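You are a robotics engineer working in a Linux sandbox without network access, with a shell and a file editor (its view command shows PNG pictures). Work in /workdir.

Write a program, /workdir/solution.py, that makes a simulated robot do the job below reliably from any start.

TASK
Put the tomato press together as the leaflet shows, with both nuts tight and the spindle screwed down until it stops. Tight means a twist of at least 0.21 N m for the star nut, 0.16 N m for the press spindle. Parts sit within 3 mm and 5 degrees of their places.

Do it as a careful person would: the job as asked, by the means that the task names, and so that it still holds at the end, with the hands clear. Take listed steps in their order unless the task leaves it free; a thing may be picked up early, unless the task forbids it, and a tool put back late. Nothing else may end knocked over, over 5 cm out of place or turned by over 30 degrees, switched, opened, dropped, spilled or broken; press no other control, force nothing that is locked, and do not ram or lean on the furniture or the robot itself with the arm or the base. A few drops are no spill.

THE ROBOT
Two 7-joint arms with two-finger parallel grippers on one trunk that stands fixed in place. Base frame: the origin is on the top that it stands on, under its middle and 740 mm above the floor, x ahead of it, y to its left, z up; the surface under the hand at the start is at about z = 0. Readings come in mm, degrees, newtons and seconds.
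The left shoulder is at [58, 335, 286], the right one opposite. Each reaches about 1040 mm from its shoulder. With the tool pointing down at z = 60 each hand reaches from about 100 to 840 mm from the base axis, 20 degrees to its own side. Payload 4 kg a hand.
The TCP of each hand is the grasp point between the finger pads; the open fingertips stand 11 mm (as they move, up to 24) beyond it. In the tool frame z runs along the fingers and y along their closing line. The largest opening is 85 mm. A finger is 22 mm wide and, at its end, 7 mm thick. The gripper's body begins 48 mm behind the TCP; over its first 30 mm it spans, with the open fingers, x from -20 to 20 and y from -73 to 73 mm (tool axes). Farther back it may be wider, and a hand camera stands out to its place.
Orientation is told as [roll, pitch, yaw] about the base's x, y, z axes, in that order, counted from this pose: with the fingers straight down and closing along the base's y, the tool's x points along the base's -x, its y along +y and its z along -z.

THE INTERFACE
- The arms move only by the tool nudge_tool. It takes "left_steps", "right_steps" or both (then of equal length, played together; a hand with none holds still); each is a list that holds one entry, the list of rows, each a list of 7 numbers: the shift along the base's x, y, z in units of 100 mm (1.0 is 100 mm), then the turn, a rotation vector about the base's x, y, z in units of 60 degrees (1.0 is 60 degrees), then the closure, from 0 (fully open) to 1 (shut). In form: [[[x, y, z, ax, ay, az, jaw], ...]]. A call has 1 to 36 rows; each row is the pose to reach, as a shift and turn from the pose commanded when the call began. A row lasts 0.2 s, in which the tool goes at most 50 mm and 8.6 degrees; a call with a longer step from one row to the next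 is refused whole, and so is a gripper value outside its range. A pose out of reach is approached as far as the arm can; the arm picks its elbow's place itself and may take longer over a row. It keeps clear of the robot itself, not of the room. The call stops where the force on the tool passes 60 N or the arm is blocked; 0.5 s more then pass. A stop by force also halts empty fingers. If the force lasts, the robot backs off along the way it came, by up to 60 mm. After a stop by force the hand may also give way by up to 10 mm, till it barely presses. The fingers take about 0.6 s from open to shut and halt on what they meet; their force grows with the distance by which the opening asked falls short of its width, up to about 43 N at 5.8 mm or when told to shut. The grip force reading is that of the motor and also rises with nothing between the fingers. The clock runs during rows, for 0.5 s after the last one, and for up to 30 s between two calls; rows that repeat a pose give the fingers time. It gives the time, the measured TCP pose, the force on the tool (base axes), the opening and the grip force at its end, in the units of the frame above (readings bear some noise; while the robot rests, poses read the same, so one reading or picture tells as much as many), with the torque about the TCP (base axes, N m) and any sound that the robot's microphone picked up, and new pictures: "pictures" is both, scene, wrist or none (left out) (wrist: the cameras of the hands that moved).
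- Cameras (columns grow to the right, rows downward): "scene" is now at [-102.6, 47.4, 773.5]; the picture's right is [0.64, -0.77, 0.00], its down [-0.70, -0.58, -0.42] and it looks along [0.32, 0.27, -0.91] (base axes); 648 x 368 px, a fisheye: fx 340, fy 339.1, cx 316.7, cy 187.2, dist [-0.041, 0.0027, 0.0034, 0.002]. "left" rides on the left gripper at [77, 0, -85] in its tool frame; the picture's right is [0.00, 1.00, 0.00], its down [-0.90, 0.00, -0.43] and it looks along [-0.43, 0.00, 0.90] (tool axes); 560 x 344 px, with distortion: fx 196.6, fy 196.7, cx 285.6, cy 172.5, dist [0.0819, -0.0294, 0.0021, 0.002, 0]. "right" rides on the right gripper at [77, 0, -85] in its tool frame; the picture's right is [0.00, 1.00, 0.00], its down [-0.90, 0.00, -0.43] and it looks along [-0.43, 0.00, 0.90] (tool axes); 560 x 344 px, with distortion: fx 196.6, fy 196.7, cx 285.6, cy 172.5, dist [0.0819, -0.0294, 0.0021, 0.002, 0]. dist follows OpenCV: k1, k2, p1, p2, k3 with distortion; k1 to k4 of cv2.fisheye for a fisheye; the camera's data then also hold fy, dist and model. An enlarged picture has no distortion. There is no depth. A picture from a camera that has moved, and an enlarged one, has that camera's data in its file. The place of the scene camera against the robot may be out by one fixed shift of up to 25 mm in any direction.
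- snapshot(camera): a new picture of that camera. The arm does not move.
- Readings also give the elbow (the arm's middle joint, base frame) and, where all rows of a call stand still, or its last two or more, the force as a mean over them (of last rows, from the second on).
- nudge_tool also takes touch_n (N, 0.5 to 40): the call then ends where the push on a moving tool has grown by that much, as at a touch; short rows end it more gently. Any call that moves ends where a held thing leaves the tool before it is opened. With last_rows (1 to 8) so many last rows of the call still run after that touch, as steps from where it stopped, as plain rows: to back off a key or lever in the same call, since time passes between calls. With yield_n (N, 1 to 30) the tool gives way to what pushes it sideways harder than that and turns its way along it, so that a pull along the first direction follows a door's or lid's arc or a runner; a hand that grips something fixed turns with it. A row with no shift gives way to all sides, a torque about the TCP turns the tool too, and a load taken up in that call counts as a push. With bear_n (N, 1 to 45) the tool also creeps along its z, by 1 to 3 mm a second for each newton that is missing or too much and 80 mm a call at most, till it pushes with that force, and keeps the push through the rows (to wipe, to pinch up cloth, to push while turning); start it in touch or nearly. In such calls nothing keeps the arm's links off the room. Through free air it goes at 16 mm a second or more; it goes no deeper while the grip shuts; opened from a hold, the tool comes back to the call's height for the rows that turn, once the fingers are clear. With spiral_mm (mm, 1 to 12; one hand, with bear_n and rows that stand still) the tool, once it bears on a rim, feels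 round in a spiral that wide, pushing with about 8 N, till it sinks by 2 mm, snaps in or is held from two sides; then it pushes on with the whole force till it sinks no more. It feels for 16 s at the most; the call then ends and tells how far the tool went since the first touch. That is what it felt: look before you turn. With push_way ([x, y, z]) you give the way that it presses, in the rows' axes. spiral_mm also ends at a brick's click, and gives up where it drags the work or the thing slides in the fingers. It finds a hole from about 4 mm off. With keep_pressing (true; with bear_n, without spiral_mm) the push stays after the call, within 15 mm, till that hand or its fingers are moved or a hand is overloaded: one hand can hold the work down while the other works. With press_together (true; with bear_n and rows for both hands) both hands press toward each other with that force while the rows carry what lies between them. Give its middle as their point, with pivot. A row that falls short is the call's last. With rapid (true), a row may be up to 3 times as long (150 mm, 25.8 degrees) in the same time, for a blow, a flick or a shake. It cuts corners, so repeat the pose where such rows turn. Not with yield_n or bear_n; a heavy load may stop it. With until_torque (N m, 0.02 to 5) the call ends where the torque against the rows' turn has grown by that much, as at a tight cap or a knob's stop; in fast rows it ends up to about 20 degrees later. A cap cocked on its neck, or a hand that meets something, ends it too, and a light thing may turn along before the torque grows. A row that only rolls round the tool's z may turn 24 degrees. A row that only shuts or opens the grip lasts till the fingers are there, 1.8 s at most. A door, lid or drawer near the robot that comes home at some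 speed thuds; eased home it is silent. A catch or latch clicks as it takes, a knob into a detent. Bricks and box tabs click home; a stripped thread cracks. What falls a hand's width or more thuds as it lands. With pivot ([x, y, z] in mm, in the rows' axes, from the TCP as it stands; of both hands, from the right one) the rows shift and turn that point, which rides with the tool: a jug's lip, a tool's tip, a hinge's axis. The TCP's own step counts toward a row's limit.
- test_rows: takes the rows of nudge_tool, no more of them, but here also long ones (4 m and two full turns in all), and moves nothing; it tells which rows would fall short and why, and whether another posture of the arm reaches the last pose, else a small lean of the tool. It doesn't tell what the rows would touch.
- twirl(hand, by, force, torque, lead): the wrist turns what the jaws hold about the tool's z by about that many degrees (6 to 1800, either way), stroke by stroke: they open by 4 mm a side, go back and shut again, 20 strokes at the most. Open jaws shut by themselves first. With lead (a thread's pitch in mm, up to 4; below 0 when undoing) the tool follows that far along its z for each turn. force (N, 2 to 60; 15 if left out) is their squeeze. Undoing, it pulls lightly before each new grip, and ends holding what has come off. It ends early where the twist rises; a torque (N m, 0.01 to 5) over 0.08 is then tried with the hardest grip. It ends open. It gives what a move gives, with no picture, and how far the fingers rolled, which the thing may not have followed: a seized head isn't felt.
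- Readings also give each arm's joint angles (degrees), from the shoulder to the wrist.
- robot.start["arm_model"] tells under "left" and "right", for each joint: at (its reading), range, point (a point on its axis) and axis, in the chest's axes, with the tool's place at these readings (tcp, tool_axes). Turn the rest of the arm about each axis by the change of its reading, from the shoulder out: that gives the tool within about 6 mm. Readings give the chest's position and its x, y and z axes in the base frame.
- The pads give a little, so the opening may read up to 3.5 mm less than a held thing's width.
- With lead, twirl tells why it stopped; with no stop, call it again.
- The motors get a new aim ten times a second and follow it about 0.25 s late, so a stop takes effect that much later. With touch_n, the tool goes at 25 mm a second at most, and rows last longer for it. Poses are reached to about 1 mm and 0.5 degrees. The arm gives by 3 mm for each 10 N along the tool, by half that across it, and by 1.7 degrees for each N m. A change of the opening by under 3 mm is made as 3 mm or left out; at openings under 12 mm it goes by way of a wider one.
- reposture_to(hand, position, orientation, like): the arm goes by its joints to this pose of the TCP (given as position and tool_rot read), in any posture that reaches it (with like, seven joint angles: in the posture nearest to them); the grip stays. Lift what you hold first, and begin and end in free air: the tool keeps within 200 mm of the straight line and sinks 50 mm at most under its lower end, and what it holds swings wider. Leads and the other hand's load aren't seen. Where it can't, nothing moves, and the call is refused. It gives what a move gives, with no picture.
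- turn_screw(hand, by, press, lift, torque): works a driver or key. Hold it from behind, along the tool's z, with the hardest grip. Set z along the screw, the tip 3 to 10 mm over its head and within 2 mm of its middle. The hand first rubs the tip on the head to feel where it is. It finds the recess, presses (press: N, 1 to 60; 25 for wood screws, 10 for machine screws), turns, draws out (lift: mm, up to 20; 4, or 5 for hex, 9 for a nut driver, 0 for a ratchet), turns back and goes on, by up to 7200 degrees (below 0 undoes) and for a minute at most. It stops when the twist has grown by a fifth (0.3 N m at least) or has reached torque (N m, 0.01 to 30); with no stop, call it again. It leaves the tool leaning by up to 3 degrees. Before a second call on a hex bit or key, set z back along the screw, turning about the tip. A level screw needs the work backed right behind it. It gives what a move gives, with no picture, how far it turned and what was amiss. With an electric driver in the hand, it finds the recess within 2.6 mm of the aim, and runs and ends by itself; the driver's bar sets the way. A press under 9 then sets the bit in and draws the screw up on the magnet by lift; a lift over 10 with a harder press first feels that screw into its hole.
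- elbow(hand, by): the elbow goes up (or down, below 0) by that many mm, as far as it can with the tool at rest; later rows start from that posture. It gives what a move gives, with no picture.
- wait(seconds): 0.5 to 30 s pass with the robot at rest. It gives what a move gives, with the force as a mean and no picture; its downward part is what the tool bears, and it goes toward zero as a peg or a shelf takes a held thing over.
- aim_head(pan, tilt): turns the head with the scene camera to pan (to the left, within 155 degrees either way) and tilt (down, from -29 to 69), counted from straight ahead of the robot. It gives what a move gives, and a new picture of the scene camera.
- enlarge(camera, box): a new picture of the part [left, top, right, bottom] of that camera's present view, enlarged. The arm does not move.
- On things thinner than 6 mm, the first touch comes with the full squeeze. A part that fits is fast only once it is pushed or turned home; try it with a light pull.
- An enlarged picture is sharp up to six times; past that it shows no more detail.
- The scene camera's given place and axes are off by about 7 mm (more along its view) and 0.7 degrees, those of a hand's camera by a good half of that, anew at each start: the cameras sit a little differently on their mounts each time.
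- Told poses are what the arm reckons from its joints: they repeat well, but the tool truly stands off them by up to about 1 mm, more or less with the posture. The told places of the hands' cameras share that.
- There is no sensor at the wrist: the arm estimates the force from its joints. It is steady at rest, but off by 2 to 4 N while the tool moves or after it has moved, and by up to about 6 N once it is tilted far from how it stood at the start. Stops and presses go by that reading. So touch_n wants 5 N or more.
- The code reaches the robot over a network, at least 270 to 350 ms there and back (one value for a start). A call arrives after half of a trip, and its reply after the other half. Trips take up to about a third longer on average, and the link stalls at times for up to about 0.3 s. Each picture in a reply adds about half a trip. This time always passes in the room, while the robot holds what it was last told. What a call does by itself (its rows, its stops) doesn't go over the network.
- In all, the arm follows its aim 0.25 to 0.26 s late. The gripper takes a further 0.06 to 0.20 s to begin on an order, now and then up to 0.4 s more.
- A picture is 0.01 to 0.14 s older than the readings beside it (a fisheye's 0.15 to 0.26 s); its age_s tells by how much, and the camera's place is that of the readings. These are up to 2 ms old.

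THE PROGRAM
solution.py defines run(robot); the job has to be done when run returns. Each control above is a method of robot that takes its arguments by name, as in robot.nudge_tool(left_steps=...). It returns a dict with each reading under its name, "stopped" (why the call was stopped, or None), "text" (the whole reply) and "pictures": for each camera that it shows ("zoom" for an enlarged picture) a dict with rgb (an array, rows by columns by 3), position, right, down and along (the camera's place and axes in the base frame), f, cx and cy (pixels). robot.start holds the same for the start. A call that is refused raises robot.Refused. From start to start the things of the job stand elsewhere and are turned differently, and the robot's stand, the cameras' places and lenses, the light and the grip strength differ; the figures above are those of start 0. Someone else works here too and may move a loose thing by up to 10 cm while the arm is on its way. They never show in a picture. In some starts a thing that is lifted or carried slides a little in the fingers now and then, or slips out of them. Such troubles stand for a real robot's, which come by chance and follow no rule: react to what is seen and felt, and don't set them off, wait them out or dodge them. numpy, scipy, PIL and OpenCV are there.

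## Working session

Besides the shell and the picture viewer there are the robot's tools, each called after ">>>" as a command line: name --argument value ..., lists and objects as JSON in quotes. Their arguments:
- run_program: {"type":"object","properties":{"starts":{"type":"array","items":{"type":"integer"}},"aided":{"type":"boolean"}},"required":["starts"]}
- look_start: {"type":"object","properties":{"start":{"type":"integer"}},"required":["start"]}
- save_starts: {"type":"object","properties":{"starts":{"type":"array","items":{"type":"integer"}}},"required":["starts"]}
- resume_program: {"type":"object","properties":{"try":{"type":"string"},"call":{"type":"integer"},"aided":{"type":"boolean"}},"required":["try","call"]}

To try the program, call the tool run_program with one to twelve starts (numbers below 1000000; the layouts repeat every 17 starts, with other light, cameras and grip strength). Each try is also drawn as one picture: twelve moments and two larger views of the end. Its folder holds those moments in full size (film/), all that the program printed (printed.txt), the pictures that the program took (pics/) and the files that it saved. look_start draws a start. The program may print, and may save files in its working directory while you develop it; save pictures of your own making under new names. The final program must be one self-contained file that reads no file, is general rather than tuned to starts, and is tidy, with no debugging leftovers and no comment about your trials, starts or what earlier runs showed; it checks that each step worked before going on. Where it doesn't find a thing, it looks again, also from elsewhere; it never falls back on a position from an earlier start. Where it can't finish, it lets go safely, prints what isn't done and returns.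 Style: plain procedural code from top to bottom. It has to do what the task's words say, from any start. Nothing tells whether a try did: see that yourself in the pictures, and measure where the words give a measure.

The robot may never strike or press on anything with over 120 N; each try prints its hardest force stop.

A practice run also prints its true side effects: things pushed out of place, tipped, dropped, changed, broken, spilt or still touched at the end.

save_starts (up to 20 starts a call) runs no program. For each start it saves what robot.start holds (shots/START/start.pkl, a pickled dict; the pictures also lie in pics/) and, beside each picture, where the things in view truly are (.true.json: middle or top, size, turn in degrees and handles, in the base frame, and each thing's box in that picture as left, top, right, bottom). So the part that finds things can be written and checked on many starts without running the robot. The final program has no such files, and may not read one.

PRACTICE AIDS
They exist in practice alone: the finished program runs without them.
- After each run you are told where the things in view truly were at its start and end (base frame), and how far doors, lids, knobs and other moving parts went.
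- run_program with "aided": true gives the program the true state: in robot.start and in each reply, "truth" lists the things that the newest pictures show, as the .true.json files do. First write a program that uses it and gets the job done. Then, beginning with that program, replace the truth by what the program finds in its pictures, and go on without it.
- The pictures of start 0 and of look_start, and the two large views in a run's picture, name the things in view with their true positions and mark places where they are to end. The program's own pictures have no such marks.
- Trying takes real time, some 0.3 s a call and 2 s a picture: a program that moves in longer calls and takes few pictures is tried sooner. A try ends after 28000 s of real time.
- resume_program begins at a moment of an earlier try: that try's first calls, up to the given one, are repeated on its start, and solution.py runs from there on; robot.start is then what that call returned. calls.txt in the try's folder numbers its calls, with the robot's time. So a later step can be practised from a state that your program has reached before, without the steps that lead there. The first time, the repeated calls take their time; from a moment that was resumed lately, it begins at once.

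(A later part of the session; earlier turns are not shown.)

```bash
cd /workdir && cat src/k_job.py src/g_look.py; cat x4.py devrun.py build.py all.sh
```

```text
# ---------------------------------------------------------------- the job

LOOKOUT_HEIGHT = 430.0
# for each hand, the lookouts round its arm's foot: bearing, distance and the fingers' lean
LOOKOUTS = dict(right=[(-5, 380, -20), (35, 380, -10), (72, 380, -5)],
                left=[(88, 430, -25), (70, 260, 0), (48, 430, -25), (8, 380, -15), (-35, 360, -5), (-62, 300, 5)])
PARKED = dict(right=(-30, 270), left=(60, 330))
JOB = [('plate', 0), ('block', 0)] + [('stave', n) for n in range(10)] + [('hoop', 0), ('yoke', 0), ('nut', 0), ('nut', 1), ('spindle', 0)]


def lookout(hand, bearing, reach, tilt=0):
    return from_polar(hand, [[bearing, reach, LOOKOUT_HEIGHT, 0, tilt, 0]])[0]


def park(hand):
    travel(hand, lookout(hand, *PARKED[hand]))
    note_rest(hand)


def use(hand):
    """Get the other arm out of this one's way."""
    if S['active'] != hand:
        park(S['active'])
        S['active'] = hand


def survey():
    """Views of the whole table from both hands."""
    views = []
    for hand in ('right', 'left'):
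        aim_jaws(hand, 0)
        for spot in LOOKOUTS[hand]:
            if travel(hand, lookout(hand, *spot)):
                views.append(look(hand))
        if hand == 'right':
            park(hand)
    return views


def begin(robot):
    """Learn where the cameras sit, raise the hands, and find the room and all that is on the table."""
    S.update(robot=robot, read=robot.start, arm=robot.start['arm_model'], chest=np.array(robot.start['chest position']),
             held=dict(left=None, right=None), jaw=dict(left=0.0, right=0.0), rods=dict(left=[], right=[]), active='left',
             seated=[], dropped=[], fallen=set(), shunned=[], table={}, spout=np.zeros(3), clutter=np.full((MAP_SIZE, MAP_SIZE), 99, np.float32))
    S['things'] = [dict(kind='trunk', pose=np.eye(4))] + [dict(kind='column', arm=hand, pose=shift(*arm_foot(hand))) for hand in SIDE]
    S['camera'] = {hand: inv(tool_pose(hand)) @ camera_pose(robot.start['pictures'][hand]) for hand in SIDE}
    for hand in SIDE:
        S['camera'][hand] = true_camera(hand, robot.enlarge(camera=hand, box=[135, 150, 435, 334])['pictures']['zoom'])[0]
        aim_jaws(hand, 0)
        polar = to_polar(hand, tool_pose(hand))
        play(hand, line(tool_pose(hand), from_polar(hand, [[polar[0], min(polar[1], 400), LOOKOUT_HEIGHT, *polar[3:]]])[0]))
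    views = survey()
    learn_table_tone(views)
    for view in views:
        sort_colours(view)
    S['things'].append(find_room(views))
    S['things'] += find_leaflets(views)
    notice(views)
    map_clutter(views)


def has_new(kind, before):
    return any(all(thing is not old for old in before) for thing in loose(kind))


def go_to_see(hand, place, roll=0, height=230):
    """Take the empty hand to where its camera looks down on this place. Returns whether it got there."""
    bearing, reach = to_polar(hand, shift(*place) @ DOWN)[:2]
    out = np.clip(reach, 290, 720 - height / 2)
    tool = from_polar(hand, [[bearing, out, height, 0, np.clip((out - reach) / 3, -35, 25), roll]])[0]
    aim_jaws(hand, 0)
    return postures(hand, tool[None])[1][0] < 99 and travel(hand, tool)


def fell_into_place(hand, kind, place, seat):
    """Whether a part that fell at this place has ended on its seat."""
    if kind in THREADS or not things('base') or np.linalg.norm(apply(inv(press_pose() @ seat), place[None])[0, :2]) > 70:
        return False
    if not go_to_see(hand, (press_pose() @ seat)[:3, 3]) or not locate_press(hand, seat):
        return False
    thing = dict(kind=kind, pose=press_pose() @ seat)
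    for other in loose(kind):
        if np.linalg.norm(middle_of(other) - middle_of(thing)) < 60:
            forget(other)
    _, support, astray = inspect(hand, thing)
    if support > 0.72 and not astray:
        note_seated(thing, seat)
    return 'seat' in thing


def hunt(hand, kind, place):
    """Look for a part that fell near this place, from several sides."""
    before = loose(kind)
    for roll, height, margin in ((0, 230, 130), (110, 230, 130), (-110, 230, 200), (0, 330, 330)):
        if go_to_see(hand, place, roll, height):
            notice([look(hand, place * [1, 1, 0] + grid([-margin, margin], [-margin, margin], [0, 60]))], fallen=kind)
            if has_new(kind, before) or not lacking(kind):
                return


def search(kind, fallen):
    """Look over the table again, in more detail, till another thing of this kind shows; it may have fallen over."""
    before = loose(kind)
    for thing in before:
        thing.update(blur=9.0, doubted=True)
    for hand in SIDE:
        for spot in sorted(LOOKOUTS[hand], key=lambda spot: distance(lookout(hand, *spot), tool_pose(hand))):
            use(hand)
            aim_jaws(hand, 0)
            if travel(hand, lookout(hand, *spot)):
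                whole = look(hand)
                quarters = [look(hand, ground(whole, corner + grid([0, 230], [0, 135]))) for corner in grid([70, 260], [10, 110])]
                notice([whole] + quarters)
                for view in quarters if fallen and not has_new(kind, before) else []:
                    notice([view], fallen=kind)
                if has_new(kind, before):
                    return


def better_hand(thing, task):
    """The hand to try first: the right one for what the trunk shields from the left, the mounting one for what is ready for it."""
    x, y, _ = middle_of(thing)
    return 'right' if x < 90 and y < 0 and not thing.get('placed') else task['fitter'] if right_way_up(thing) else 'left'


def choose(kind, task):
    """The plan for the handiest thing of this kind: first one that has fallen, then one that stands, then the nearest."""
    order = sorted(loose(kind), key=lambda thing: (not thing.get('fallen'), not right_way_up(thing),
                                                   np.linalg.norm(middle_of(thing)[:2] - arm_foot('left')) - 10 * middle_of(thing)[2]))
    choices = [(better_hand(thing, task), thing) for thing in order]
    choices += [(OTHER_HAND[hand], thing) for hand, thing in choices]
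    plans = (planner(hand, thing, task) for planner in (plan_move, plan_clearing, plan_drag) for hand, thing in choices)
    return next(filter(None, plans), None)


def carry_out(plan):
    """Make the planned move with a part. Returns whether that has mounted it."""
    use(plan['hand'])
    plan = approach(plan)
    if plan and plan['aim'] == DRAGGING:
        drag(plan)
    elif plan and pick(plan):
        if not plan['aim'] and mount(plan):
            return True
        set_down(plan)
    return False


def bring_within_reach(lengths):
    """Slide the press a little if a post stands where no hand could turn its nut."""
    for _ in range(3):
        S['shunned'] = []
        plan = things('base') and nut_costs().max() > 99 and plan_shift(nut_costs().argmax(), lengths)
        if not plan:
            return
        use(plan['hand'])
        shift_press(plan)


def do_step(kind, place):
    """Bring a part of this kind to its place in the press. Returns whether it sits there."""
    if kind in ('plate', 'yoke'):
        bring_within_reach([44] if kind == 'plate' else [44, 80, 120])
    seats, setbacks = seats_for(kind, place), 0
    S['shunned'] = []
    for _ in range(30):
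        while S['dropped']:
            hand, dropped, where = S['dropped'].pop()
            if dropped == kind and fell_into_place(hand, kind, where, seats[0]):
                return True
            hunt(hand, dropped, where)
        task = make_task(kind, seats) if things('base') else None
        log(' task', task and task['fitter'], task and task['cost'])  #dev
        plan = task and task['cost'] < 99 and choose(kind, task)
        if plan:
            if carry_out(plan):
                return True
            continue
        setbacks += 1
        if setbacks > 4:
            break
        S['shunned'] = []
        if not task:
            search('base', False)
        elif task['cost'] < 99:
            search(kind, setbacks > 1 or kind in S['fallen'])
        else:
            hunt(S['active'], kind, (press_pose() @ seats[0])[:3, 3])
    return False


def run(robot):
    begin(robot)
    for done, (kind, place) in enumerate(JOB):
        log('STEP', kind, place)  #dev
        if not do_step(kind, place):
            print('Not done, so not in the press:', ', '.join(kind for kind, _ in JOB[done:]))
            break
    park(S['active'])
    for thing in S['seated']:
        if thing['slack']:
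            print('Not done: the %s is on its thread, but not surely tight.' % thing['kind'])


# ---------------------------------------------------------------- looking

def camera_pose(picture):
    pose = shift(*picture['position'])
    pose[:3, :3] = np.array([picture['right'], picture['down'], picture['along']]).T
    return pose


def make_view(hand, tool, picture, opening):
    """A picture with its camera's place; 'open' marks the pixels that the hand leaves free."""
    camera = tool @ S['camera'][hand]
    view = dict(eye=camera[:3, 3], axes=camera[:3, :3], f=picture['f'], centre=np.array([picture['cx'], picture['cy']]) - 0.5,
                tone=tones(picture['rgb']), tool=tool, hand=hand)
    view['rgb'] = picture['rgb']  #dev
    view['open'] = np.pad(np.ones(np.array(picture['rgb'].shape[:2]) - 4, np.uint8), 2)
    if opening is not None:
        view['open'] &= ~covered(view, [(hand_solids(opening, 15)[:7] + [cuboid(0, 38, -24, 24, -100, -66)], tool)], 2)
    return view


def look(hand, points=None):
    """A view from the hand's camera, enlarged so far that it still holds these points."""
    lens = S['robot'].start['pictures'][hand]
    size = np.array(lens['rgb'].shape[1::-1])
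    low, high = np.zeros(2), size
    if points is not None:
        local = apply(inv(tool_pose(hand) @ S['camera'][hand]), points)
        pixels = (1.03 * lens['f'] * local[:, :2] / np.maximum(local[:, 2:], 1) + [lens['cx'], lens['cy']]).clip(0, size)
        half = size / 2 * np.clip(((np.ptp(pixels, axis=0) + 8) / size).max(), 1 / 6, 1)
        middle = ((pixels.min(0) + pixels.max(0)) / 2).clip(half, size - half)
        low, high = middle - half, middle + half
    reply = S['robot'].enlarge(camera=hand, box=np.round(np.r_[low, high]).astype(int).tolist())
    for thing in filter(None, S['held'].values()):
        thing['pose'] = tool_pose(thing['hand']) @ thing['grip']
    keep(hand, reply)  #dev
    return make_view(hand, tool_pose(hand), reply['pictures']['zoom'], gap(hand))


def true_camera(hand, picture):
    """Where the camera sits on the tool, from a picture of the open fingers."""
    view, marks = make_view(hand, tool_pose(hand), picture, None), finger_marks()
    shifts = grid(*[span(-14, 14, 0.9)] * 3)
    best = shifts[edge_scores(marks, view['tool'], shifts @ view['tool'][:3, :3].T, view, 3, 200)[0].argmax()]
    seen, support = fit(marks, view['tool'] @ shift(*best), [view], [2, 2, 2, 0.15, 0.15, 0.15], reaches=(1, 0.7, 0.5, 0.4))
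    return inv(seen) @ view['tool'] @ S['camera'][hand], support
class Late(BaseException): pass
_command=command
def command(name,**k):
    if S['read']['t']>LIMIT: raise Late()
    return _command(name,**k)
LIMIT=2500
def run(robot):
    import traceback
    try:
        begin(robot)
        for kind,place in JOB:
            log('STEP',kind,place,'cpu',round(time.process_time()))
            try: ok=do_step(kind,place)
            except Exception: log(traceback.format_exc()); ok=False
            if not ok:
                print('FAIL',kind,place); log('FAIL',kind,place)
                if S['held']['left'] or S['held']['right'] or kind=='yoke': break
        park(S['active'])
    except Late: print('late')
import pickle,time,sys
NAMES={'basket stave':'stave','basket hoop':'hoop','press base':'base','press yoke':'yoke','pressing plate':'plate','star nut':'nut','thrust block':'block'}
def log(*a):
    open('log.txt','a').write('%.0f '%S['read']['t']+' '.join(str(np.round(x,1)) if isinstance(x,(float,np.ndarray,np.floating)) else str(x) for x in a).replace('\n',' | ')+'\n')
def truths():
    t=S.get('truth') or []
    return t['things'] if isinstance(t,dict) else t
def check(thing):
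    c=[t for t in truths() if NAMES.get(t['name'])==thing['kind']]
    if not c: return ''
    t=min(c,key=lambda t:np.linalg.norm(np.array(t['centre'])-middle_of(thing)))
    return 'TRUE-est %s yaw %s tilt %s z %s'%(np.round(np.array(t['centre'])-middle_of(thing),1),t['yaw'],t['tilt'],t['foot_top_z'])
def keep(hand,reply):
    S['truth']=reply.get('truth'); picture=reply['pictures']['zoom']
    p=dict(picture,hand=hand,gap=gap(hand),tool=tool_pose(hand),tag=sys._getframe(2).f_code.co_name,t=S['read']['t'],camera=S['camera'][hand],keys=[k for k in reply],q={h:joints(h) for h in SIDE},
           things=[{k:v for k,v in t.items() if k!='bounds'} for t in S['things']],truth=truths(),table=S['table'])
    p['rgb']=cv2.imencode('.png',p['rgb'])[1]
    S['npic']=S.get('npic',-1)+1; log('    pic',S['npic'],p['tag'])
    pickle.dump(p,open('views.pkl','ab'))
BASES={0: [209.0, 643.0], 1: [393.0, 300.0], 2: [322.0, 300.0], 3: [393.0, 229.0], 4: [252.0, 229.0], 5: [266.0, 540.0], 6: [274.0, 492.0], 7: [393.0, 300.0], 8: [266.0, 490.0], 9: [266.0, 590.0], 10: [193.0, 593.0], 11: [266.0, 490.0], 12: [266.0, 590.0], 13: [100.0, 606.0], 14: [266.0, 590.0], 15: [322.0, 300.0], 16: [393.0, 300.0]}
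def layout(robot):
    t=robot.start['truth']; t=t['things'] if isinstance(t,dict) else t
    c=[x['centre'][:2] for x in t if x['name']=='press base'][0]
    return min(BASES,key=lambda s:np.linalg.norm(np.array(BASES[s])-c))
"""build.py [FILE]: src/*.py (+ devrun.py + FILE) -> solution.py;  build.py final: strip dev lines"""
import sys,glob,re
a=sys.argv[1] if len(sys.argv)>1 else None
s=''.join(open(f).read() for f in sorted(glob.glob('/workdir/src/*.py')))
if a=='final': s=''.join(l for l in s.splitlines(True) if not l.rstrip().endswith('#dev'))
else: s+='\n'+open('/workdir/devrun.py').read()+(open(a).read() if a else '')
compile(s,'solution.py','exec'); open('/workdir/solution.py','w').write(s); print(len(s.splitlines()),'lines')
python3 $1 0 1 2 3 4 5 6 7 8 > /tmp/o1 2>&1 &  python3 $1 9 10 11 12 13 14 15 16 > /tmp/o2 2>&1; wait; cat /tmp/o1 /tmp/o2 | cut -c1-${2:-500}
```

```bash
cd /workdir && cat src/i_plan.py
```

```text
# ---------------------------------------------------------------- choosing grips and places

# a grip may mount a thing, stand it up, only carry it, or only press on it to drag it
FINAL, TURNING, CARRYING, DRAGGING = 1, 2, 3, 4
APPROACH = 40.0
TWIRL_ROLL = 85.0


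def grips_at(point, up, closing, leans, width, rank, cost=0.0):
    """Grips from the side 'up' whose pads reach down to the point, leaning about the closing line."""
    found = []
    for side, a in grid([1, -1], leans):
        along = turn(closing, a)[:3, :3] @ -up
        pose = shift(*(point + up * (8 * np.cos(np.radians(a)) + 11 * abs(np.sin(np.radians(a)))) - along * (fingertip(width) - 8)))
        pose[:3, :3] = np.c_[np.cross(side * closing, along), side * closing, along]
        found.append(dict(pose=pose, hold=pose, width=width, rank=rank, cost=cost + (a / 50) ** 2))
    return found


def stave_grips():
    grips = []
    for end, face in grid([1, -1], [1, -1]):
        for place, cost in ((34, 0.0), (18, 0.3)):
            for up, closing, depth, width in ((Y, X, -3.8, 32), (X, Y, -9, 10)):
                point = depth * face * up + end * place * Z
                toward = np.cross(face * up, end * Z) @ closing
                grips += grips_at(point, face * up, closing, toward * np.array([33, 44, 55]), width, TURNING, cost - 0.5)
                grips += grips_at(point, face * up, closing, toward * np.array([-30, -15, 0, 18]), width, CARRYING, 0.5 - cost)
    for end in (1, -1):
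        for place, closing, width in ((0, Z, 36), (0, X, 2), (25, Z, 2), (-25, Z, 2), (25, X, 2), (-25, X, 2)):
            grips += grips_at(np.array([0, 6 * end, place]), end * Y, closing, [0, 25, -25, 45, -45], width, DRAGGING, abs(place) / 25 - width / 60)
        grips += grips_at(28 * end * Z, end * Z, Y, [0, 15, -15], 10, FINAL)
        grips += grips_at(28 * end * Z, end * Z, Y, [35, -35], 10, CARRYING)
        grips += grips_at(28 * end * Z, end * Z, X, [0, 20, -20, 40, -40], 32, CARRYING)
    return grips


def yoke_grips():
    """A skew grip rolls the yoke flat against the pads, so it then holds it like the level one."""
    grips = []
    for side in (1, -1):
        grips += grips_at(np.array([30 * side, 0, 38]), Z, Y, [0, 15, -15], 22.6, FINAL)
        grips += grips_at(np.array([115 * side, 0, 1.2]), Z, X, [56, -56, 63, -63], 70, TURNING)
        for x in (30, 62):
            level = grips_at(np.array([x * side, 0, 38]), Z, Y, [0, 20, -20, 40, -40], 22.6, CARRYING, x / 30)
            grips += level + [dict(grip, pose=shift(0, 0, 48) @ turn(X, a) @ shift(0, 0, -48) @ grip['pose'], width=26, cost=grip['cost'] + abs(a) / 6)
                              for grip in level for a in (12, -12, 21, -21)]
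    return grips


def round_grips(kind, closing):
    """The grips on a round part with this closing line."""
    if kind == 'hoop':
        return [grip for side in (1, -1) for leans, rank in (([0], FINAL), ([25, -25], CARRYING))
                for grip in grips_at(64.7 * side * closing + 4 * Z, Z, closing, leans, 19.5, rank)]
    # how deep the pads reach, from the top (1) or from the bottom (-1), with which leans, and the width there
    table = dict(plate=[(24, 1, [0, 20], 32, FINAL), (24, 1, [40], 32, CARRYING), (24, 1, [65, 75], 32, TURNING)],
                 block=[(16, 1, [0, 20], 40, FINAL), (10, 1, [40, 52], 40, TURNING), (35, -1, [40, 52, 75], 40, CARRYING)],
                 nut=[(10, 1, [0], 29, FINAL), (6, 1, [15], 29, CARRYING), (3, 1, [30, 45], 29, TURNING), (21, -1, [45, 75], 29, CARRYING)],
                 spindle=[(56, 1, [0], 53, FINAL), (72, -1, [50, 60], 53, TURNING)])
    return [grip for height, side, leans, width, rank in table[kind]
            for grip in grips_at(height * Z, side * Z, closing, sorted({*leans, *np.negative(leans)}), width, rank)]


@functools.cache
def grips_on(kind):
    """All grips on a kind of part. A grip's pose is that of the tool in the part's frame as it closes, its hold that afterward."""
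    if kind in ('stave', 'yoke'):
        return stave_grips() if kind == 'stave' else yoke_grips()
    grips = [grip for closing in ring(1.0, 0, 24)[:12] for grip in round_grips(kind, closing)]
    if kind == 'spindle':
        up = turn(X, -LYING)[:3, 2]
        level = (grips_at(64.4 * Z - 8 * up, up, X, [-40, -20, 0, 20, 40], 53, CARRYING)
                 + grips_at(33 * Z - 9 * up, up, X, [-40, -20, 0, 20, 40], 12, CARRYING, 1))
        grips += [dict(grip, pose=turn(Z, a) @ grip['pose'], hold=turn(Z, a) @ grip['pose'], cost=grip['cost'] + abs(a) / 25)
                  for grip in level for a in (0, 24, -24)]
    return grips


def hand_costs(hand, tools, opening, skip):
    """What it costs to bring the hand to each of these poses along its fingers; 999 where it can't be."""
    costs = np.full(len(tools), 999.0)
    index = np.flatnonzero((tools[:, 2, 2] < -0.25) & (apply(tools, grid([-11, 11], [-opening / 2, opening / 2], [fingertip(opening)]))[..., 2].min(1) > -1.5))
    room = np.full(len(index), 30.0)
    for back in (0, APPROACH):
        if len(index):
            room = np.minimum(room, hand_room(hand, tools[index] @ shift(0, 0, -back), opening, skip) - back / 10)
            index, room = index[room > 0.5], room[room > 0.5]
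    if len(index):
        poses = np.vstack([tools[index], shift(0, 0, APPROACH) @ tools[index], tools[index] @ shift(0, 0, -APPROACH)])
        reach = postures(hand, poses)[1].reshape(3, -1).max(0)
        costs[index] = reach + 2 * np.maximum(0, 1 - room / 14) ** 2
    failures = sum(np.exp(-(distance(tools, tool) / 70) ** 2 - (angle(tools, tool) / 35) ** 2) for tool in S['shunned'])
    return np.where(failures > 1.9, 999, costs + 3 * failures)


def usable_grips(hand, thing, pose, rank):
    """The grips of this rank that the hand can take on the thing at this pose, the cheapest first."""
    spin = turn(Z, heading(pose[2, :3]) - 90 if thing['kind'] in ROUND and lean(pose) > 10 else 0)
    grips = [dict(grip, pose=spin @ grip['pose'], hold=spin @ grip['hold']) for grip in grips_on(thing['kind']) if grip['rank'] == rank]
    skews = [abs(pose[2, :3] @ grip['pose'][:3, 1]) for grip in grips]
    found = []
    for spare, most in [(0, 0.42)] if rank == DRAGGING else [(11, 0.42), (6, 0.8 if pose is thing['pose'] and thing.get('fallen') else 0.42)]:
        for width in {grip['width'] for grip, skew in zip(grips, skews) if skew < most}:
            some = [grip for grip, skew in zip(grips, skews) if skew < most and grip['width'] == width]
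            costs = hand_costs(hand, pose @ np.array([grip['pose'] for grip in some]), width + spare, [thing])
            found += [dict(grip, opening=width + spare, cost=grip['cost'] + cost) for grip, cost in zip(some, costs) if cost < 99]
        if found:
            break
    return sorted(found, key=lambda grip: grip['cost'])


def way_out(hand, thing, grip):
    """Shifts that free a gripped thing: straight up, or first out from under what is above it. None if there are none."""
    pose = thing['pose']
    ways = ring(1.0, 0, 8, heading(pose[:3, 2]))[[0, 4, 2, 6, 1, 3, 5, 7]]
    tight = min(load_room(hand, thing, pose[None])[0], 0) - 1.0
    for slide in [np.zeros(3), *(25 * ways), *(50 * ways[:2]), *(80 * ways[:2])]:
        corners = [slide + 1.5 * Z, slide + APPROACH * Z]
        steps = [corners[0] * part for part in span(0, 1, 0.2)] + [corners[0] + z * Z for z in span(0, APPROACH, 6)]
        poses = np.array([shift(*step) @ pose for step in steps])
        if (load_room(hand, thing, poses).min() > tight and hand_room(hand, poses @ grip['pose'], grip['width'], [thing]).min() > 0
                and postures(hand, poses[-1:] @ grip['pose'])[1][0] < 99):
            return corners if slide.any() else corners[1:]
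    return None


def roll_costs(hand, start, tools):
    """A price on long ways and long turns of the wrist."""
    first, lasts = to_polar(hand, start), to_polar(hand, tools)
    return np.abs(lasts[:, 5] - first[5]) / 400 + distance(start, tools) / 700


def wound_back(hand, kind, place, roll=TWIRL_ROLL):
    """The tool plumb over this place, low around a threaded part, and rolled so that it has room to screw it in."""
    bearing, reach = to_polar(hand, shift(*place) @ DOWN)[:2]
    width = grips_on(kind)[0]['width']
    return from_polar(hand, [[bearing, reach, THREADS[kind]['tips'] + fingertip(width), 0, 0, roll]])[0]


def seat_costs(hand, kind, hold, width, seats, skip):
    """What it costs the hand to set a part, so held, on each of these seats in the press."""
    tools = press_pose() @ seats @ hold
    costs = hand_costs(hand, tools, width + 6, skip)
    if kind in THREADS:
        strokes = np.array([wound_back(hand, kind, (press_pose() @ seats[0])[:3, 3], roll) for roll in (TWIRL_ROLL, -TWIRL_ROLL)])
        costs += postures(hand, strokes)[1].max() + np.abs(to_polar(hand, tools)[:, 5] - TWIRL_ROLL) / 100
    return costs


def best_seat(hand, thing, grip, start, seats):
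    """Of the seats in the press, the cheapest for a thing held by this grip, and its cost."""
    costs = seat_costs(hand, thing['kind'], grip['hold'], grip['width'], seats, [thing]) + roll_costs(hand, start, press_pose() @ seats @ grip['hold'])
    return seats[costs.argmin()], costs.min()


def make_task(kind, seats):
    """What a step's plans work toward: the seats, the hand that is to mount the part, and what each of its holds costs there."""
    holds = {hold_key(grip): grip for grip in grips_on(kind) if grip['rank'] == FINAL}
    tasks = []
    for hand, extra in (('left', 0), ('right', 4)):
        costs = {key: seat_costs(hand, kind, grip['hold'], grip['width'], seats, loose(kind)).min() for key, grip in holds.items()}
        tasks.append(dict(seats=seats, fitter=hand, costs=costs, cost=extra + min(costs[key] + holds[key]['cost'] for key in holds)))
        if tasks[0]['cost'] < 4:
            break
    return min(tasks, key=lambda task: task['cost'])


def hold_key(grip):
    """What a grip has in common with those that differ only by a turn about the part's own axis."""
    return tuple(np.round(grip['hold'][2], 1))


def free_spots(hand, thing):
    """Bare places on the table near this arm and well away from the trunk, and the room around each."""
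    spots = np.r_[arm_foot(hand), 0] + np.vstack([ring(r, 0, int(r / 5.5)) for r in span(230, 680, 35)])
    spots = spots[on_table(spots, 70) & (np.linalg.norm(spots, axis=1) > 280) & (SIDE[hand] * spots[:, 1] > -130)]
    room = np.min([room_at(spots + z * Z, [thing], 110) for z in (4, 45, 100)], 0)
    return spots, np.minimum(room, clutter_room(spots))


def next_cost(thing, pose, rank, task):
    """What it would cost the mounting hand to go on from this pose of a thing with a grip of this rank."""
    grips = usable_grips(task['fitter'], thing, pose, rank)
    return min((grip['cost'] + (task['costs'][hold_key(grip)] if rank == FINAL and task['costs'] else 0) for grip in grips), default=999)


def best_spot(hand, thing, grip, start, rank, task):
    """A free place to set a thing down so that the mounting hand then has a grip of this rank: the pose and its cost."""
    kind, radius, hold = thing['kind'], SHAPES[thing['kind']]['radius'], grip['hold']
    side = dict(spindle=LYING, yoke=86, plate=129).get(kind, 90)
    tilts = [side, -side] if rank == TURNING or kind == 'spindle' else [0, 180] if kind == 'stave' else [0]
    axis = unit(hold[:3, 1] * [1, 1, 0]) if kind in ROUND else np.eye(3)[np.abs(hold[:3, 1]).argmax()]
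    rests = np.array([resting(kind, turn(Z, yaw) @ turn(axis, tilt)) for yaw, tilt in grid(span(0, 340, 20), tilts)])
    rests = rests[((rests @ hold)[:, 2, 2] < -0.25)]
    spots, room = free_spots(task['fitter'], thing)
    spots, room = spots[room > min(radius, 45)], room[room > min(radius, 45)]
    if not len(rests) or not len(spots):
        return None, 999
    poses = np.tile(rests, (len(spots), 1, 1))
    poses[:, :3, 3] += np.repeat(spots, len(rests), 0)
    costs = roll_costs(hand, start, poses @ hold) + distance(poses, press_pose()) / 700 + np.repeat(1 - room / 110, len(rests)) * 2
    # an arm has the most freedom at middling distances, with its fingers leaning outward farther out and inward nearer
    polar = to_polar(hand, poses @ hold)
    costs += (polar[:, 5] / 170) ** 4 + ((polar[:, 1] - 450 + 4 * polar[:, 4]) / 250) ** 2
    costs += ((np.linalg.norm(poses[:, :2, 3] - arm_foot(task['fitter']), axis=1) - 430) / 250) ** 2
    costs += 1.5 * np.maximum(0, (220 - from_edges(poses[:, :3, 3])) / 100) ** 2
    costs += 1.5 * (from_rod(press_pose()[:3, 3], start[:3, 3] * [1, 1, 0], poses[:, :3, 3] * [1, 1, 0]) < 120)
    order, found = costs.argsort()[:1500], []
    for batch in np.array_split(order, max(1, len(order) // 100)):
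        corners = apply(poses[batch], SHAPES[kind]['corners'])
        batch = batch[on_table(corners, 25).all(1) & (clutter_room(corners).min(1) > 12) & (load_room(hand, thing, poses[batch]) > 12)]
        total = costs[batch] + hand_costs(hand, poses[batch] @ hold, grip['opening'], [thing])
        found += [(total[n] + next_cost(thing, poses[batch[n]], rank, task), batch[n]) for n in total.argsort()[:4] if total[n] < 99]
        if sum(cost < 99 for cost, _ in found) > 2:
            break
    cost, best = min(found, default=(999, 0))
    return (poses[best] if cost < 99 else None), cost


def right_way_up(thing):
    """Whether a part lies so that one grip may take it and mount it."""
    if thing['kind'] == 'stave':
        return lean(thing['pose']) < 45
    return tilt_of(thing['pose']) < (110 if thing['kind'] == 'spindle' else 30)


def plan_move(hand, thing, task):
    """How to take a thing a step toward the task's seats, or with none just elsewhere.

    The plan has a grip and an aim: the rank of grip that the thing is set down for, or None if it is mounted.
    """
    aims = [(FINAL, TURNING), (TURNING, TURNING), (TURNING, CARRYING), (FINAL, CARRYING)]
    if right_way_up(thing):
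        aims = [(None, FINAL)] * (hand == task['fitter'] and bool(task['costs'])) + [(FINAL, FINAL), (FINAL, CARRYING), (FINAL, TURNING)]
    for aim, rank in aims:
        plans = []
        grips = [grip for grip in usable_grips(hand, thing, thing['pose'], rank) if aim or task['costs'][hold_key(grip)] < 99]
        for grip in grips[:12 if aim else None]:
            if plans and (len(plans) >= (1 if aim else 4) or grip['cost'] > plans[0]['cost']):
                break
            shifts, tool = way_out(hand, thing, grip), thing['pose'] @ grip['pose']
            if shifts is not None:
                cost = (best_spot(hand, thing, grip, tool, aim, task) if aim else best_seat(hand, thing, grip, tool, task['seats']))[1]
                cost += grip['cost'] + roll_costs(hand, tool_pose(hand), tool[None])[0] + 0.5 * len(shifts)
                plans += [dict(hand=hand, thing=thing, grip=grip, aim=aim, task=task, cost=cost)] * int(cost < 99)
        if plans:
            return min(plans, key=lambda plan: plan['cost'])
    return None


def plan_drag(hand, thing, task):
    """How to drag a lying stave to where the fingers have room beside it."""
    pose = thing['pose']
    grips = usable_grips(hand, thing, pose, DRAGGING)[:6]
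    if not grips:
        return None
    slides = np.vstack([ring(length, 0, 16) for length in (20, 40, 70, 110)])
    paths = np.array([[shift(*part * slide) @ pose for part in span(0, 1, 1 / 12)] for slide in slides])
    room = load_room(hand, thing, paths.reshape(-1, 4, 4)).reshape(len(slides), -1)
    farther = np.linalg.norm(paths[:, -1, :2, 3] - arm_foot(hand), axis=1) - np.linalg.norm(pose[:2, 3] - arm_foot(hand))
    costs = farther / 50 + np.linalg.norm(slides, axis=1) / 60 - room[:, -1] / 10
    free = np.flatnonzero((room.min(1) > min(room[0, 0], 3) - 1) & on_table(paths[:, -1, :3, 3], 45))
    plans = []
    for n in sorted(free, key=lambda n: costs[n]):
        grip = next((grip for grip in grips if hand_costs(hand, paths[n, ::3] @ grip['pose'], grip['opening'], [thing]).max() < 99), None)
        if grip:
            then = usable_grips(hand, thing, paths[n, -1], TURNING) or usable_grips(hand, thing, paths[n, -1], CARRYING)
            cost = costs[n] + grip['cost'] + (then[0]['cost'] + (then[0]['rank'] == CARRYING) if then else 9)
            plans.append(dict(hand=hand, thing=thing, grip=grip, aim=DRAGGING, task=task, slide=slides[n], cost=cost))
    return min(plans, key=lambda plan: plan['cost'], default=None)


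def plan_clearing(hand, thing, task):
    """How to take away another part that keeps the hand from this one."""
    for other in neighbours(thing):
        if other['kind'] in TOPPLED and other['kind'] != thing['kind'] and 'seat' not in other:
            forget(other)
            helps = plan_move(hand, thing, task)
            S['things'].append(other)
            plan = helps and plan_move(hand, other, dict(task, fitter='left', costs=None))
            if plan:
                return plan
    return None


def nut_costs():
    return np.array([make_task('nut', seats_for('nut', place))['cost'] for place in (0, 1)])


def plan_shift(place, lengths):
    """How to slide the press, by this one of its posts, the shortest way to where a hand can turn both nuts."""
    base = things('base')[0]
    pose, press, plans = base['pose'], [base] + S['seated'], []
    post = seats_for('nut', place)[0, :3, 3] * [1, 1, 0] + 62 * Z
    grips = [grip for closing in ring(1.0, 0, 12)[:6] for grip in grips_at(post, Z, closing, [0, 15, -15, 30, -30], 18, DRAGGING)]
    holds = np.array([grip['pose'] for grip in grips])
    reach = {hand: hand_costs(hand, pose @ holds, 40, []) + [grip['cost'] - SIDE[hand] for grip in grips] for hand in SIDE}
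    for length in lengths:
        for slide in ring(length, 0, 16):
            path = np.array([shift(*part * slide) @ pose for part in (0.25, 0.5, 0.75, 1)])
            points = apply(path, thing_points('base'))
            if on_table(points, 10).all() and min(room_at(points, press).min(), clutter_room(points).min()) > 4:
                move_press(path[-1])
                cost = nut_costs().sum()
                for hand in SIDE if cost < 99 else ():
                    costs = reach[hand] + np.max([hand_costs(hand, step @ holds, 40, press) for step in path[1::2]], 0)
                    plans += [dict(hand=hand, grip=grips[costs.argmin()], slide=slide, cost=8 * cost + costs.min())] * int(costs.min() < 99)
                move_press(pose)
        if plans:
            return min(plans, key=lambda plan: plan['cost'])
    return None
```

```bash
cd /workdir && grep -n "fallen\|lost\|gone\|FAIL\| pick" runs/017_start34/log.txt | cut -c1-220 | tail -40; cat src/f_move.py
```

```text
661:544  pick stave left [356.3 960.    5. ] aim 1 lean 33.0 open 43 TRUE-est [ 0.7  0.  -0. ] yaw -132.0 tilt 90 z [0.0, 10.0]
679:572  pick stave left [2.000e-01 7.285e+02 5.000e+01] aim None lean 0.0 open 21 
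705:608  pick stave left [311.7 952.8   5. ] aim 1 lean 33.0 open 43 TRUE-est [ 0.3 -0.8 -0. ] yaw -140.0 tilt 90 z [0.0, 10.0]
722:636  pick stave left [-6.000e-01  7.283e+02  5.000e+01] aim None lean 0.0 open 21 
747:667  pick stave left [ 390.1 1029.7    5. ] aim 1 lean 33.0 open 43 TRUE-est [-0.1 -0.7 -0. ] yaw 7.0 tilt 90 z [0.0, 10.0]
765:695  pick stave left [2.000e-01 7.292e+02 5.000e+01] aim None lean 0.0 open 21 TRUE-est [ 0.8 -0.2 -0. ] yaw 80.0 tilt 0 z [0.0, 100.0]
790:731  pick stave left [ 352.7 1082.     5. ] aim 2 lean 30.0 open 43 TRUE-est [-0.7 -2.   6. ] yaw 0.0 tilt 90 z [0.0, 21.0]
805:757  pick stave left [ 34.1 804.    5. ] aim 1 lean 33.0 open 43 TRUE-est [-0.1  1.  -0. ] yaw 96.0 tilt 90 z [0.0, 10.0]
818:788    gone stave [-5.000e-01  7.285e+02  5.000e+01] shown 1.00 own 0.00 bare 1.00
826:795  pick stave left [ 45.  755.9   5. ] aim 1 lean 33.0 open 43 TRUE-est [ 1.   0.1 -0. ] yaw 120.0 tilt 90 z [0.0, 10.0]
845:828  pick stave left [ 33.6 801.7  50. ] aim None lean 0.0 open 21 TRUE-est [ 0.4  0.3 -0. ] yaw 100.0 tilt 0 z [0.0, 100.0]
873:869    gone stave [ 298.  1098.9    5. ] shown 0.77 own 0.30 bare 0.70
886:898    gone stave [359.  985.7   5. ] shown 0.85 own 0.64 bare 0.09
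894:906  pick stave left [355.2 976.2   5. ] aim 1 lean 33.0 open 43 TRUE-est [ 0.8 -0.2 -0. ] yaw 59.0 tilt 90 z [0.0, 10.0]
910:935  pick stave left [ 33.7 801.2  50. ] aim None lean 0.0 open 21 TRUE-est [ 0.3 -0.2 -0. ] yaw 100.0 tilt 0 z [0.0, 100.0]
936:962    gone holder [297.3 333.6  17.5] shown 0.86 own 0.06 bare 0.28
1532:1015    fallen stave [279.7 664.9 113.8] 30.0 0.74 0.14 TRUE-est [ -7.7   8.1 -45.8] yaw 121.0 tilt 180 z [18.0, 118.0]
1539:1048  pick stave left [279.7 664.9 113.8] aim None lean 30.0 open 16 TRUE-est [ -7.7   8.1 -45.8] yaw 121.0 tilt 180 z [18.0, 118.0]
1548:1068    gone stave [279.7 664.9 113.8] shown 0.50 own 0.67 bare 0.00
2296:1192    fallen stave [265.1 549.5 166.9] 13.7 0.62 0.15 TRUE-est [-32.1  32.5 -98.9] yaw -167.0 tilt 0 z [18.0, 118.0]
3506:1451    gone spindle [554.4 365.4  17.9] shown 1.00 own 0.75 bare 0.25
3656:1451    fallen stave [279.9 665.1 112.8] 28.8 0.70 0.15 TRUE-est [ -7.9   7.9 -44.8] yaw 121.0 tilt 180 z [18.0, 118.0]
3662:1480  pick stave left [279.9 665.1 112.8] aim None lean 28.8 open 16 TRUE-est [ -7.9   7.9 -44.8] yaw 121.0 tilt 180 z [18.0, 118.0]
3670:1495    gone stave [279.9 665.1 112.8] shown 0.50 own 0.67 bare 0.00
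3745:1495    fallen stave [289.9 667.2 137.2] 78.9 0.70 0.15 TRUE-est [-17.9   5.8 -69.2] yaw 121.0 tilt 180 z [18.0, 118.0]
3751:1530    gone stave [289.9 667.2 137.2] shown 0.60 own 0.00 bare 0.33
3832:1530 FAIL stave 9
3840:1561  pick hoop left [229.4 361.4   8. ] aim 1 lean 25.0 open 30.5 TRUE-est [ 0.6 -0.4  0. ] yaw -96.0 tilt 0 z [0.0, 17.0]
3848:1570    gone nut [325.1 193.5  11. ] shown 1.00 own 0.00 bare 0.00
3857:1585  pick hoop left [365.1 465.3   8. ] aim None lean 0.0 open 30.5 TRUE-est [ 0.9 -0.3 -0. ] yaw -75.0 tilt 0 z [0.0, 17.0]
3883:1633  pick yoke left [ 196.6 1166.3   32. ] aim 1 lean 28.7 open 37 TRUE-est [ 0.4 -0.3  0. ] yaw 6.0 tilt 0 z [0.0, 64.0]
3899:1658  pick yoke left [-5.000e-01  7.299e+02  3.200e+01] aim None lean 15.0 open 33.6 TRUE-est [ 0.5  1.1 -0. ] yaw -79.0 tilt 0 z [0.0, 64.0]
3925:1700  pick nut left [324.5 191.   11. ] aim None lean 0.0 open 40 TRUE-est [ 43.5 416.    0. ] yaw 131.0 tilt 0 z [0.0, 22.0]
3959:1932  pick nut left [367.6 606.6  11. ] aim None lean 0.0 open 40 TRUE-est [ 0.4  0.4 -0. ] yaw 131.0 tilt 0 z [0.0, 22.0]
3994:2165  pick spindle left [551.4 371.1  17.9] aim 1 lean 0.0 open 64 
4010:2202  pick spindle left [427.1 159.6  17.9] aim None lean 71.6 open 64 
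4016:2210   lost spindle 0.3
4087:2215    fallen spindle [485.  228.8  37. ] 180.0 0.59 0.17 
4093:2229  pick spindle left [484.  230.7  37. ] aim 1 lean 60.0 open 64 
4108:2261  pick spindle left [478.5 192.   17.9] aim None lean 71.6 open 64 


# ---------------------------------------------------------------- room to move

def bounds(thing):
    """The corners of the box round a thing, and the inverse of its pose."""
    if thing.get('bounds', [None])[0] is not thing['pose']:
        corners = apply(thing['pose'], SHAPES[thing['kind']]['corners']).astype(np.float32)
        thing['bounds'] = thing['pose'], corners.min(0), corners.max(0), inv(thing['pose']).astype(np.float32)
    return thing['bounds'][1:]


def room_at(points, skip=(), most=20):
    """How far points are from the nearest thing on the table, up to the most."""
    flat = np.ascontiguousarray(points.reshape(-1, 3).T, np.float32)
    room = np.full(flat.shape[1], most, np.float32)
    low, high = flat.min(1) - most, flat.max(1) + most
    for thing in S['things']:
        first, last, back = bounds(thing)
        if (first > high).any() or (last < low).any() or thing.get('hand') or any(thing is other for other in skip):
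            continue
        near = np.flatnonzero(((flat > first[:, None] - most) & (flat < last[:, None] + most)).all(0))
        local = back[:3, :3] @ flat[:, near] + back[:3, 3:]
        for solid in SHAPES[thing['kind']]['solids'] if len(near) else []:
            close = np.flatnonzero(((local > solid['box'][0] - most) & (local < solid['box'][1] + most)).all(0))
            apart = (solid['planes'][:, :3] @ local[:, close] - solid['planes'][:, 3:]).max(0)
            room[near[close]] = np.minimum(room[near[close]], apart)
    return room.reshape(points.shape[:-1])


def clutter_room(points):
    """How far points are from the low things of no known kind."""
    cells = (points[..., 1::-1] - CELLS[0, :2]) / 5
    return np.maximum(lookup(S['clutter'], cells), points[..., 2] - 25)


def from_rod(points, a, b):
    """How far points are from the straight line between a and b."""
    along = (((points - a) * (b - a)).sum(-1) / np.square(b - a).sum(-1)).clip(0, 1)
    return np.linalg.norm(points - a - along[..., None] * (b - a), axis=-1)


def note_rest(hand):
    """Note where an arm's links are while it waits."""
    tool, places, _ = forward(hand, joints(hand)[None])
    S['rods'][hand] = [(places[0, 1], places[0, 3], 55), (places[0, 3], places[0, 5], 55), (places[0, 5], tool[0, :3, 3], 90)]


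def room_from_robot(points, hand):
    """How far points are from the other arm, where it last came to rest."""
    rods = S['rods'][OTHER_HAND[hand]]
    flat = np.ascontiguousarray(points.reshape(-1, 3).T)
    low, high = flat.min(1) - 130, flat.max(1) + 130
    return np.min([np.full(points.shape[:-1], 99.0)]
                  + [from_rod(points, a, b) - radius for a, b, radius in rods
                     if (np.maximum(a, b) > low).all() and (np.minimum(a, b) < high).all()], 0)


def hand_room(hand, poses, opening, skip=()):
    """The least room around the hand at each of these poses."""
    points, needs = hand_points(int(round(opening)))
    points = apply(poses, points)
    room = np.minimum(room_at(points, skip, 23), clutter_room(points))
    room = np.minimum(room, room_from_robot(points[:, ::3], hand).min(1)[:, None]) - needs
    return np.minimum(room.min(1), np.where(needs > 0, points[..., 2] + 2, 99).min(1))


@functools.cache
def thing_points(kind):
    return skin(SHAPES[kind]['solids'], 9)


def load_room(hand, thing, poses, skip=()):
    """The least room around a carried thing at each of these poses of it."""
    points = apply(poses, thing_points(thing['kind']))
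    return np.minimum(room_at(points, [thing, *skip]), room_from_robot(points, hand)).min(1)


def arm_room(hand, places):
    """The least room around the arm's links, for a stack of joint places."""
    parts = span(0, 1, 0.125)[:, None]
    links = [places[:, None, a] + parts * (places[:, None, b] - places[:, None, a]) for a, b in ((1, 3), (3, 5), (5, 6))]
    points = np.concatenate(links, 1)
    own = [thing for thing in S['things'] if thing.get('arm') == hand]
    room = np.minimum(np.minimum(room_at(points, own, 80), points[..., 2]), room_from_robot(points, hand))
    column = from_rod(links[2], np.r_[arm_foot(hand), 0], np.r_[arm_foot(hand), 300]) - 47
    return np.minimum(room.min(1), column.min(1)) - 50


# ---------------------------------------------------------------- travel

SAFE_HEIGHT = 128.0  # above all that may stand loose on the table


def to_polar(hand, poses):
    """Bearing and distance from the arm's foot, height, the fingers' lean (two parts) and the roll about them."""
    out = poses[..., :2, 3] - arm_foot(hand)
    bearing = heading(out)
    local = Rotation.from_rotvec(-bearing[..., None] * Z, degrees=True).as_matrix() @ poses[..., :3, :3]
    swing = unit(np.cross(-Z, local[..., 2])) * np.degrees(np.arccos(-local[..., 2, 2:].clip(-1, 1)))
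    upright = Rotation.from_rotvec(-swing, degrees=True).as_matrix() @ local
    return np.stack([bearing, np.linalg.norm(out, axis=-1), poses[..., 2, 3], swing[..., 0], swing[..., 1],
                     heading(upright[..., 0])], -1)


def from_polar(hand, polar):
    """The poses for a stack of such figures; at no roll the camera is on the outer side."""
    polar = np.array(polar, float)
    turns = [polar[:, :1] * Z, polar[:, 3:6] * [1, 1, 0], (polar[:, 5:] + 180) * Z]
    bearing, swing, roll = (Rotation.from_rotvec(t, degrees=True).as_matrix() for t in turns)
    poses = np.tile(np.eye(4), (len(polar), 1, 1))
    poses[:, :3, :3] = bearing @ swing @ roll @ DOWN[:3, :3]
    poses[:, :3, 3] = np.r_[arm_foot(hand), 0] + bearing[:, :, 0] * polar[:, 1:2] + polar[:, 2:3] * Z
    return poses


def postures(hand, poses):
    """Elbow-up joint angles for these poses, and what each costs; a pose out of reach costs 999."""
    polar = to_polar(hand, poses)
    q = np.tile([0.0, 30, 0, 90, 0, 60, 0], (len(poses), 1))
    q[:, 0], q[:, 6] = -SIDE[hand] * polar[:, 0], -SIDE[hand] * polar[:, 5].clip(-150, 150)
    q, miss, places = solve(hand, poses, q, 14)
    limits = np.array(S['arm'][hand]['range'], float)
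    limits[5, 0] = 0
    spare = np.minimum(q - limits[:, 0], limits[:, 1] - q)
    room = arm_room(hand, places)
    cost = np.maximum(0, 1 - spare / [20, 20, 100, 30, 60, 20, 25]).sum(1) + np.maximum(0, 1 - room / 25)
    return q, np.where((miss < 0.5) & (spare > [4, 4, 4, 2.2, 4, 4, 4]).all(1) & (room > 4), cost, 999)


def follows(hand, poses, q):
    """The joint angles after these poses if the arm can follow them from q, else None."""
    q, trail = q[None], []
    for pose in poses:
        q, miss, places = solve(hand, pose, q, 4)
        if miss[0] > 1.5:
            return None
        trail.append(places[0])
    return q[0] if not trail or arm_room(hand, np.array(trail)).min() > 0 else None


def way_room(hand, poses):
    """The least room around the hand and its load at each pose."""
    room = np.minimum(hand_room(hand, poses, max(gap(hand), 85 * (1 - S['jaw'][hand]))), poses[:, 2, 3] - 20)
    thing = S['held'][hand]
    if thing:
        carried = poses @ thing['grip']
        room = np.min([room, load_room(hand, thing, carried), apply(carried, SHAPES[thing['kind']]['corners'])[..., 2].min(1)], 0)
    return room


def is_clear(hand, poses, growth=0.25):
    """Whether the hand has room on this way; it needs less near the ends if it is tight there."""
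    room = way_room(hand, poses)
    needs = [min(room[end], 6) - 2 + growth * (distance(poses, poses[end]) + angle(poses, poses[end])) for end in (0, -1)]
    return (room >= np.minimum(np.minimum(*needs), 16)).all()


def lowest(hand, tool):
    """The height of the lowest point of the hand and its load."""
    points, thing = hand_points(int(round(gap(hand))))[0], S['held'][hand]
    if thing:
        points = np.vstack([points, apply(thing['grip'], SHAPES[thing['kind']]['corners'])])
    return apply(tool, points)[:, 2].min()


def eased(fine):
    """Rows along these closely spaced poses that start and end gently."""
    length = np.r_[0, np.cumsum(np.maximum(distance(fine[:-1], fine[1:]) / 43, angle(fine[:-1], fine[1:]) / 7.2))]
    steps = np.r_[0.4, np.ones(max(0, int(np.ceil(length[-1] - 1.25)))), 0.6, 0.25]
    index = np.interp(np.cumsum(steps) / steps.sum() * length[-1], length, np.arange(len(fine)))
    return list(fine[np.round(index).astype(int)]) if length[-1] > 0.005 else []


def polar_way(hand, first, last):
    """Rows round the arm's foot, from one set of polar figures to another."""
    return eased(from_polar(hand, first + span(0, 1, 0.002)[:, None] * (last - first)))


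def way_up(hand, pose, q, height):
    """The end of a straight way up from this pose, with nothing lower than the height, and the joint angles there; or None."""
    rise = height - lowest(hand, pose)
    if rise <= 0:
        return pose, q
    outward, back = unit(pose[:3, 3] * [1, 1, 0] - np.r_[arm_foot(hand), 0]), -pose[:3, 2] * [1, 1, 0]
    across = np.cross(Z, outward)
    for aside in (0 * X, back, -0.5 * outward, 0.5 * outward, 0.6 * across, -0.6 * across, 2 * back, -1.2 * outward, 1.2 * outward):
        top = shift(*rise * (Z + aside)) @ pose
        poses = np.array([pose] + line(pose, top, 20))
        angles = follows(hand, poses, q)
        if angles is not None and is_clear(hand, poses, 0):
            return top, angles
    return None


def way_by_rows(hand, start, goal, q, like, heights):
    """The shortest clear way round the arm's foot, at one of the heights, that ends near a posture; or None."""
    first, last = to_polar(hand, start), to_polar(hand, goal)
    last[5] += 360 * np.round((first[5] - SIDE[hand] * (like[6] - q[6]) - last[5]) / 360)
    for height in heights:
        stops = [first] + [np.r_[end[:2], height, end[3:]] for end in (first, last) if height] + [last]
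        poses = [pose for a, b in zip(stops[:-1], stops[1:]) for pose in polar_way(hand, a, b)]
        if is_clear(hand, np.array([start] + poses + [goal])):
            angles = follows(hand, poses, q)
            if angles is not None and np.abs(angles - like)[[1, 3, 5]].max() < 8 and np.abs(angles - like).max() < 40:
                return poses
    return None


def way_by_joints(hand, start, goal):
    """Postures that lead from one to another, if need be by way of a raised or a folded arm; or None."""
    stops = [[None] + [np.r_[-SIDE[hand] * to_polar(hand, forward(hand, q[None])[0][0])[0], middle, q[6]]
                       for middle in ([-2, 0, 84, 0, 88], [-24, 0, 112, 0, 92])] for q in (start, goal)]
    ways = [[q for q in (start, first, last, goal) if q is not None] for first in stops[0] for last in stops[1]]
    for way in sorted(ways, key=lambda way: np.abs(np.diff(way, axis=0)).max(1).sum()):
        legs = list(zip(way[:-1], way[1:]))
        tools, places, _ = forward(hand, np.vstack([np.linspace(a, b, 2 + int(np.abs(b - a).max() / 3)) for a, b in legs]))
        if is_clear(hand, tools) and arm_room(hand, places).min() > 0:
            return [q for a, b in legs for q in np.linspace(a, b, 2 + int(np.abs(b - a)[:6].max() / 60))[1:]]
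    return None


def reposture(hand, q):
    """Move the arm by its joints. Returns whether it got there."""
    pose = forward(hand, q[None])[0][0]
    orientation = Rotation.from_matrix(pose[:3, :3] @ DOWN[:3, :3]).as_euler('xyz', degrees=True)
    return not command('reposture_to', hand=hand, position=pose[:3, 3].tolist(), orientation=orientation.tolist(), like=q.tolist())


def straight(a, b):
    return eased(np.array([a] + line(a, b, 1, 0.2)))


def travel(hand, goal, like=None):
    """Take the hand to the goal through free air, to end near a posture. Returns whether it got there."""
    start = tool_pose(hand)
    like = postures(hand, goal[None])[0][0] if like is None else like
    poses = way_by_rows(hand, start, goal, joints(hand), like, [None])
    if poses is None:
        up, down = way_up(hand, start, joints(hand), SAFE_HEIGHT), way_up(hand, goal, like, SAFE_HEIGHT)
        if not up:
            draw_back(hand)
        if not up or not down:
            log('  no way', 'up' if not up else 'down', to_polar(hand, start), to_polar(hand, goal))  #dev
            return False
        top = max(up[0][2, 3], down[0][2, 3])
        across = way_by_rows(hand, up[0], down[0], up[1], down[1], [None, top] + [z for z in (200, 270, 350, 430) if z > top + 20])
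        if across is None:
            stops = way_by_joints(hand, up[1], down[1])
            log('  by joints', stops and len(stops), joints(hand).round(), like.round())  #dev
            if not stops or play(hand, straight(start, up[0])) or not all(reposture(hand, q) for q in stops):
                return False
            poses = straight(tool_pose(hand), goal)
        else:
            poses = straight(start, up[0]) + across + straight(down[0], goal)
    return not play(hand, poses) and distance(tool_pose(hand), goal) < 6


def go_over(hand, tool, height, back=0.0):
    """Travel to above this pose of the tool, drawn back along the fingers, with nothing lower than the height."""
    near = tool @ shift(0, 0, -back)
    q = follows(hand, line(tool, near), postures(hand, tool[None])[0][0])
    top = q is not None and way_up(hand, near, q, height)
    return bool(top) and travel(hand, *top)
```

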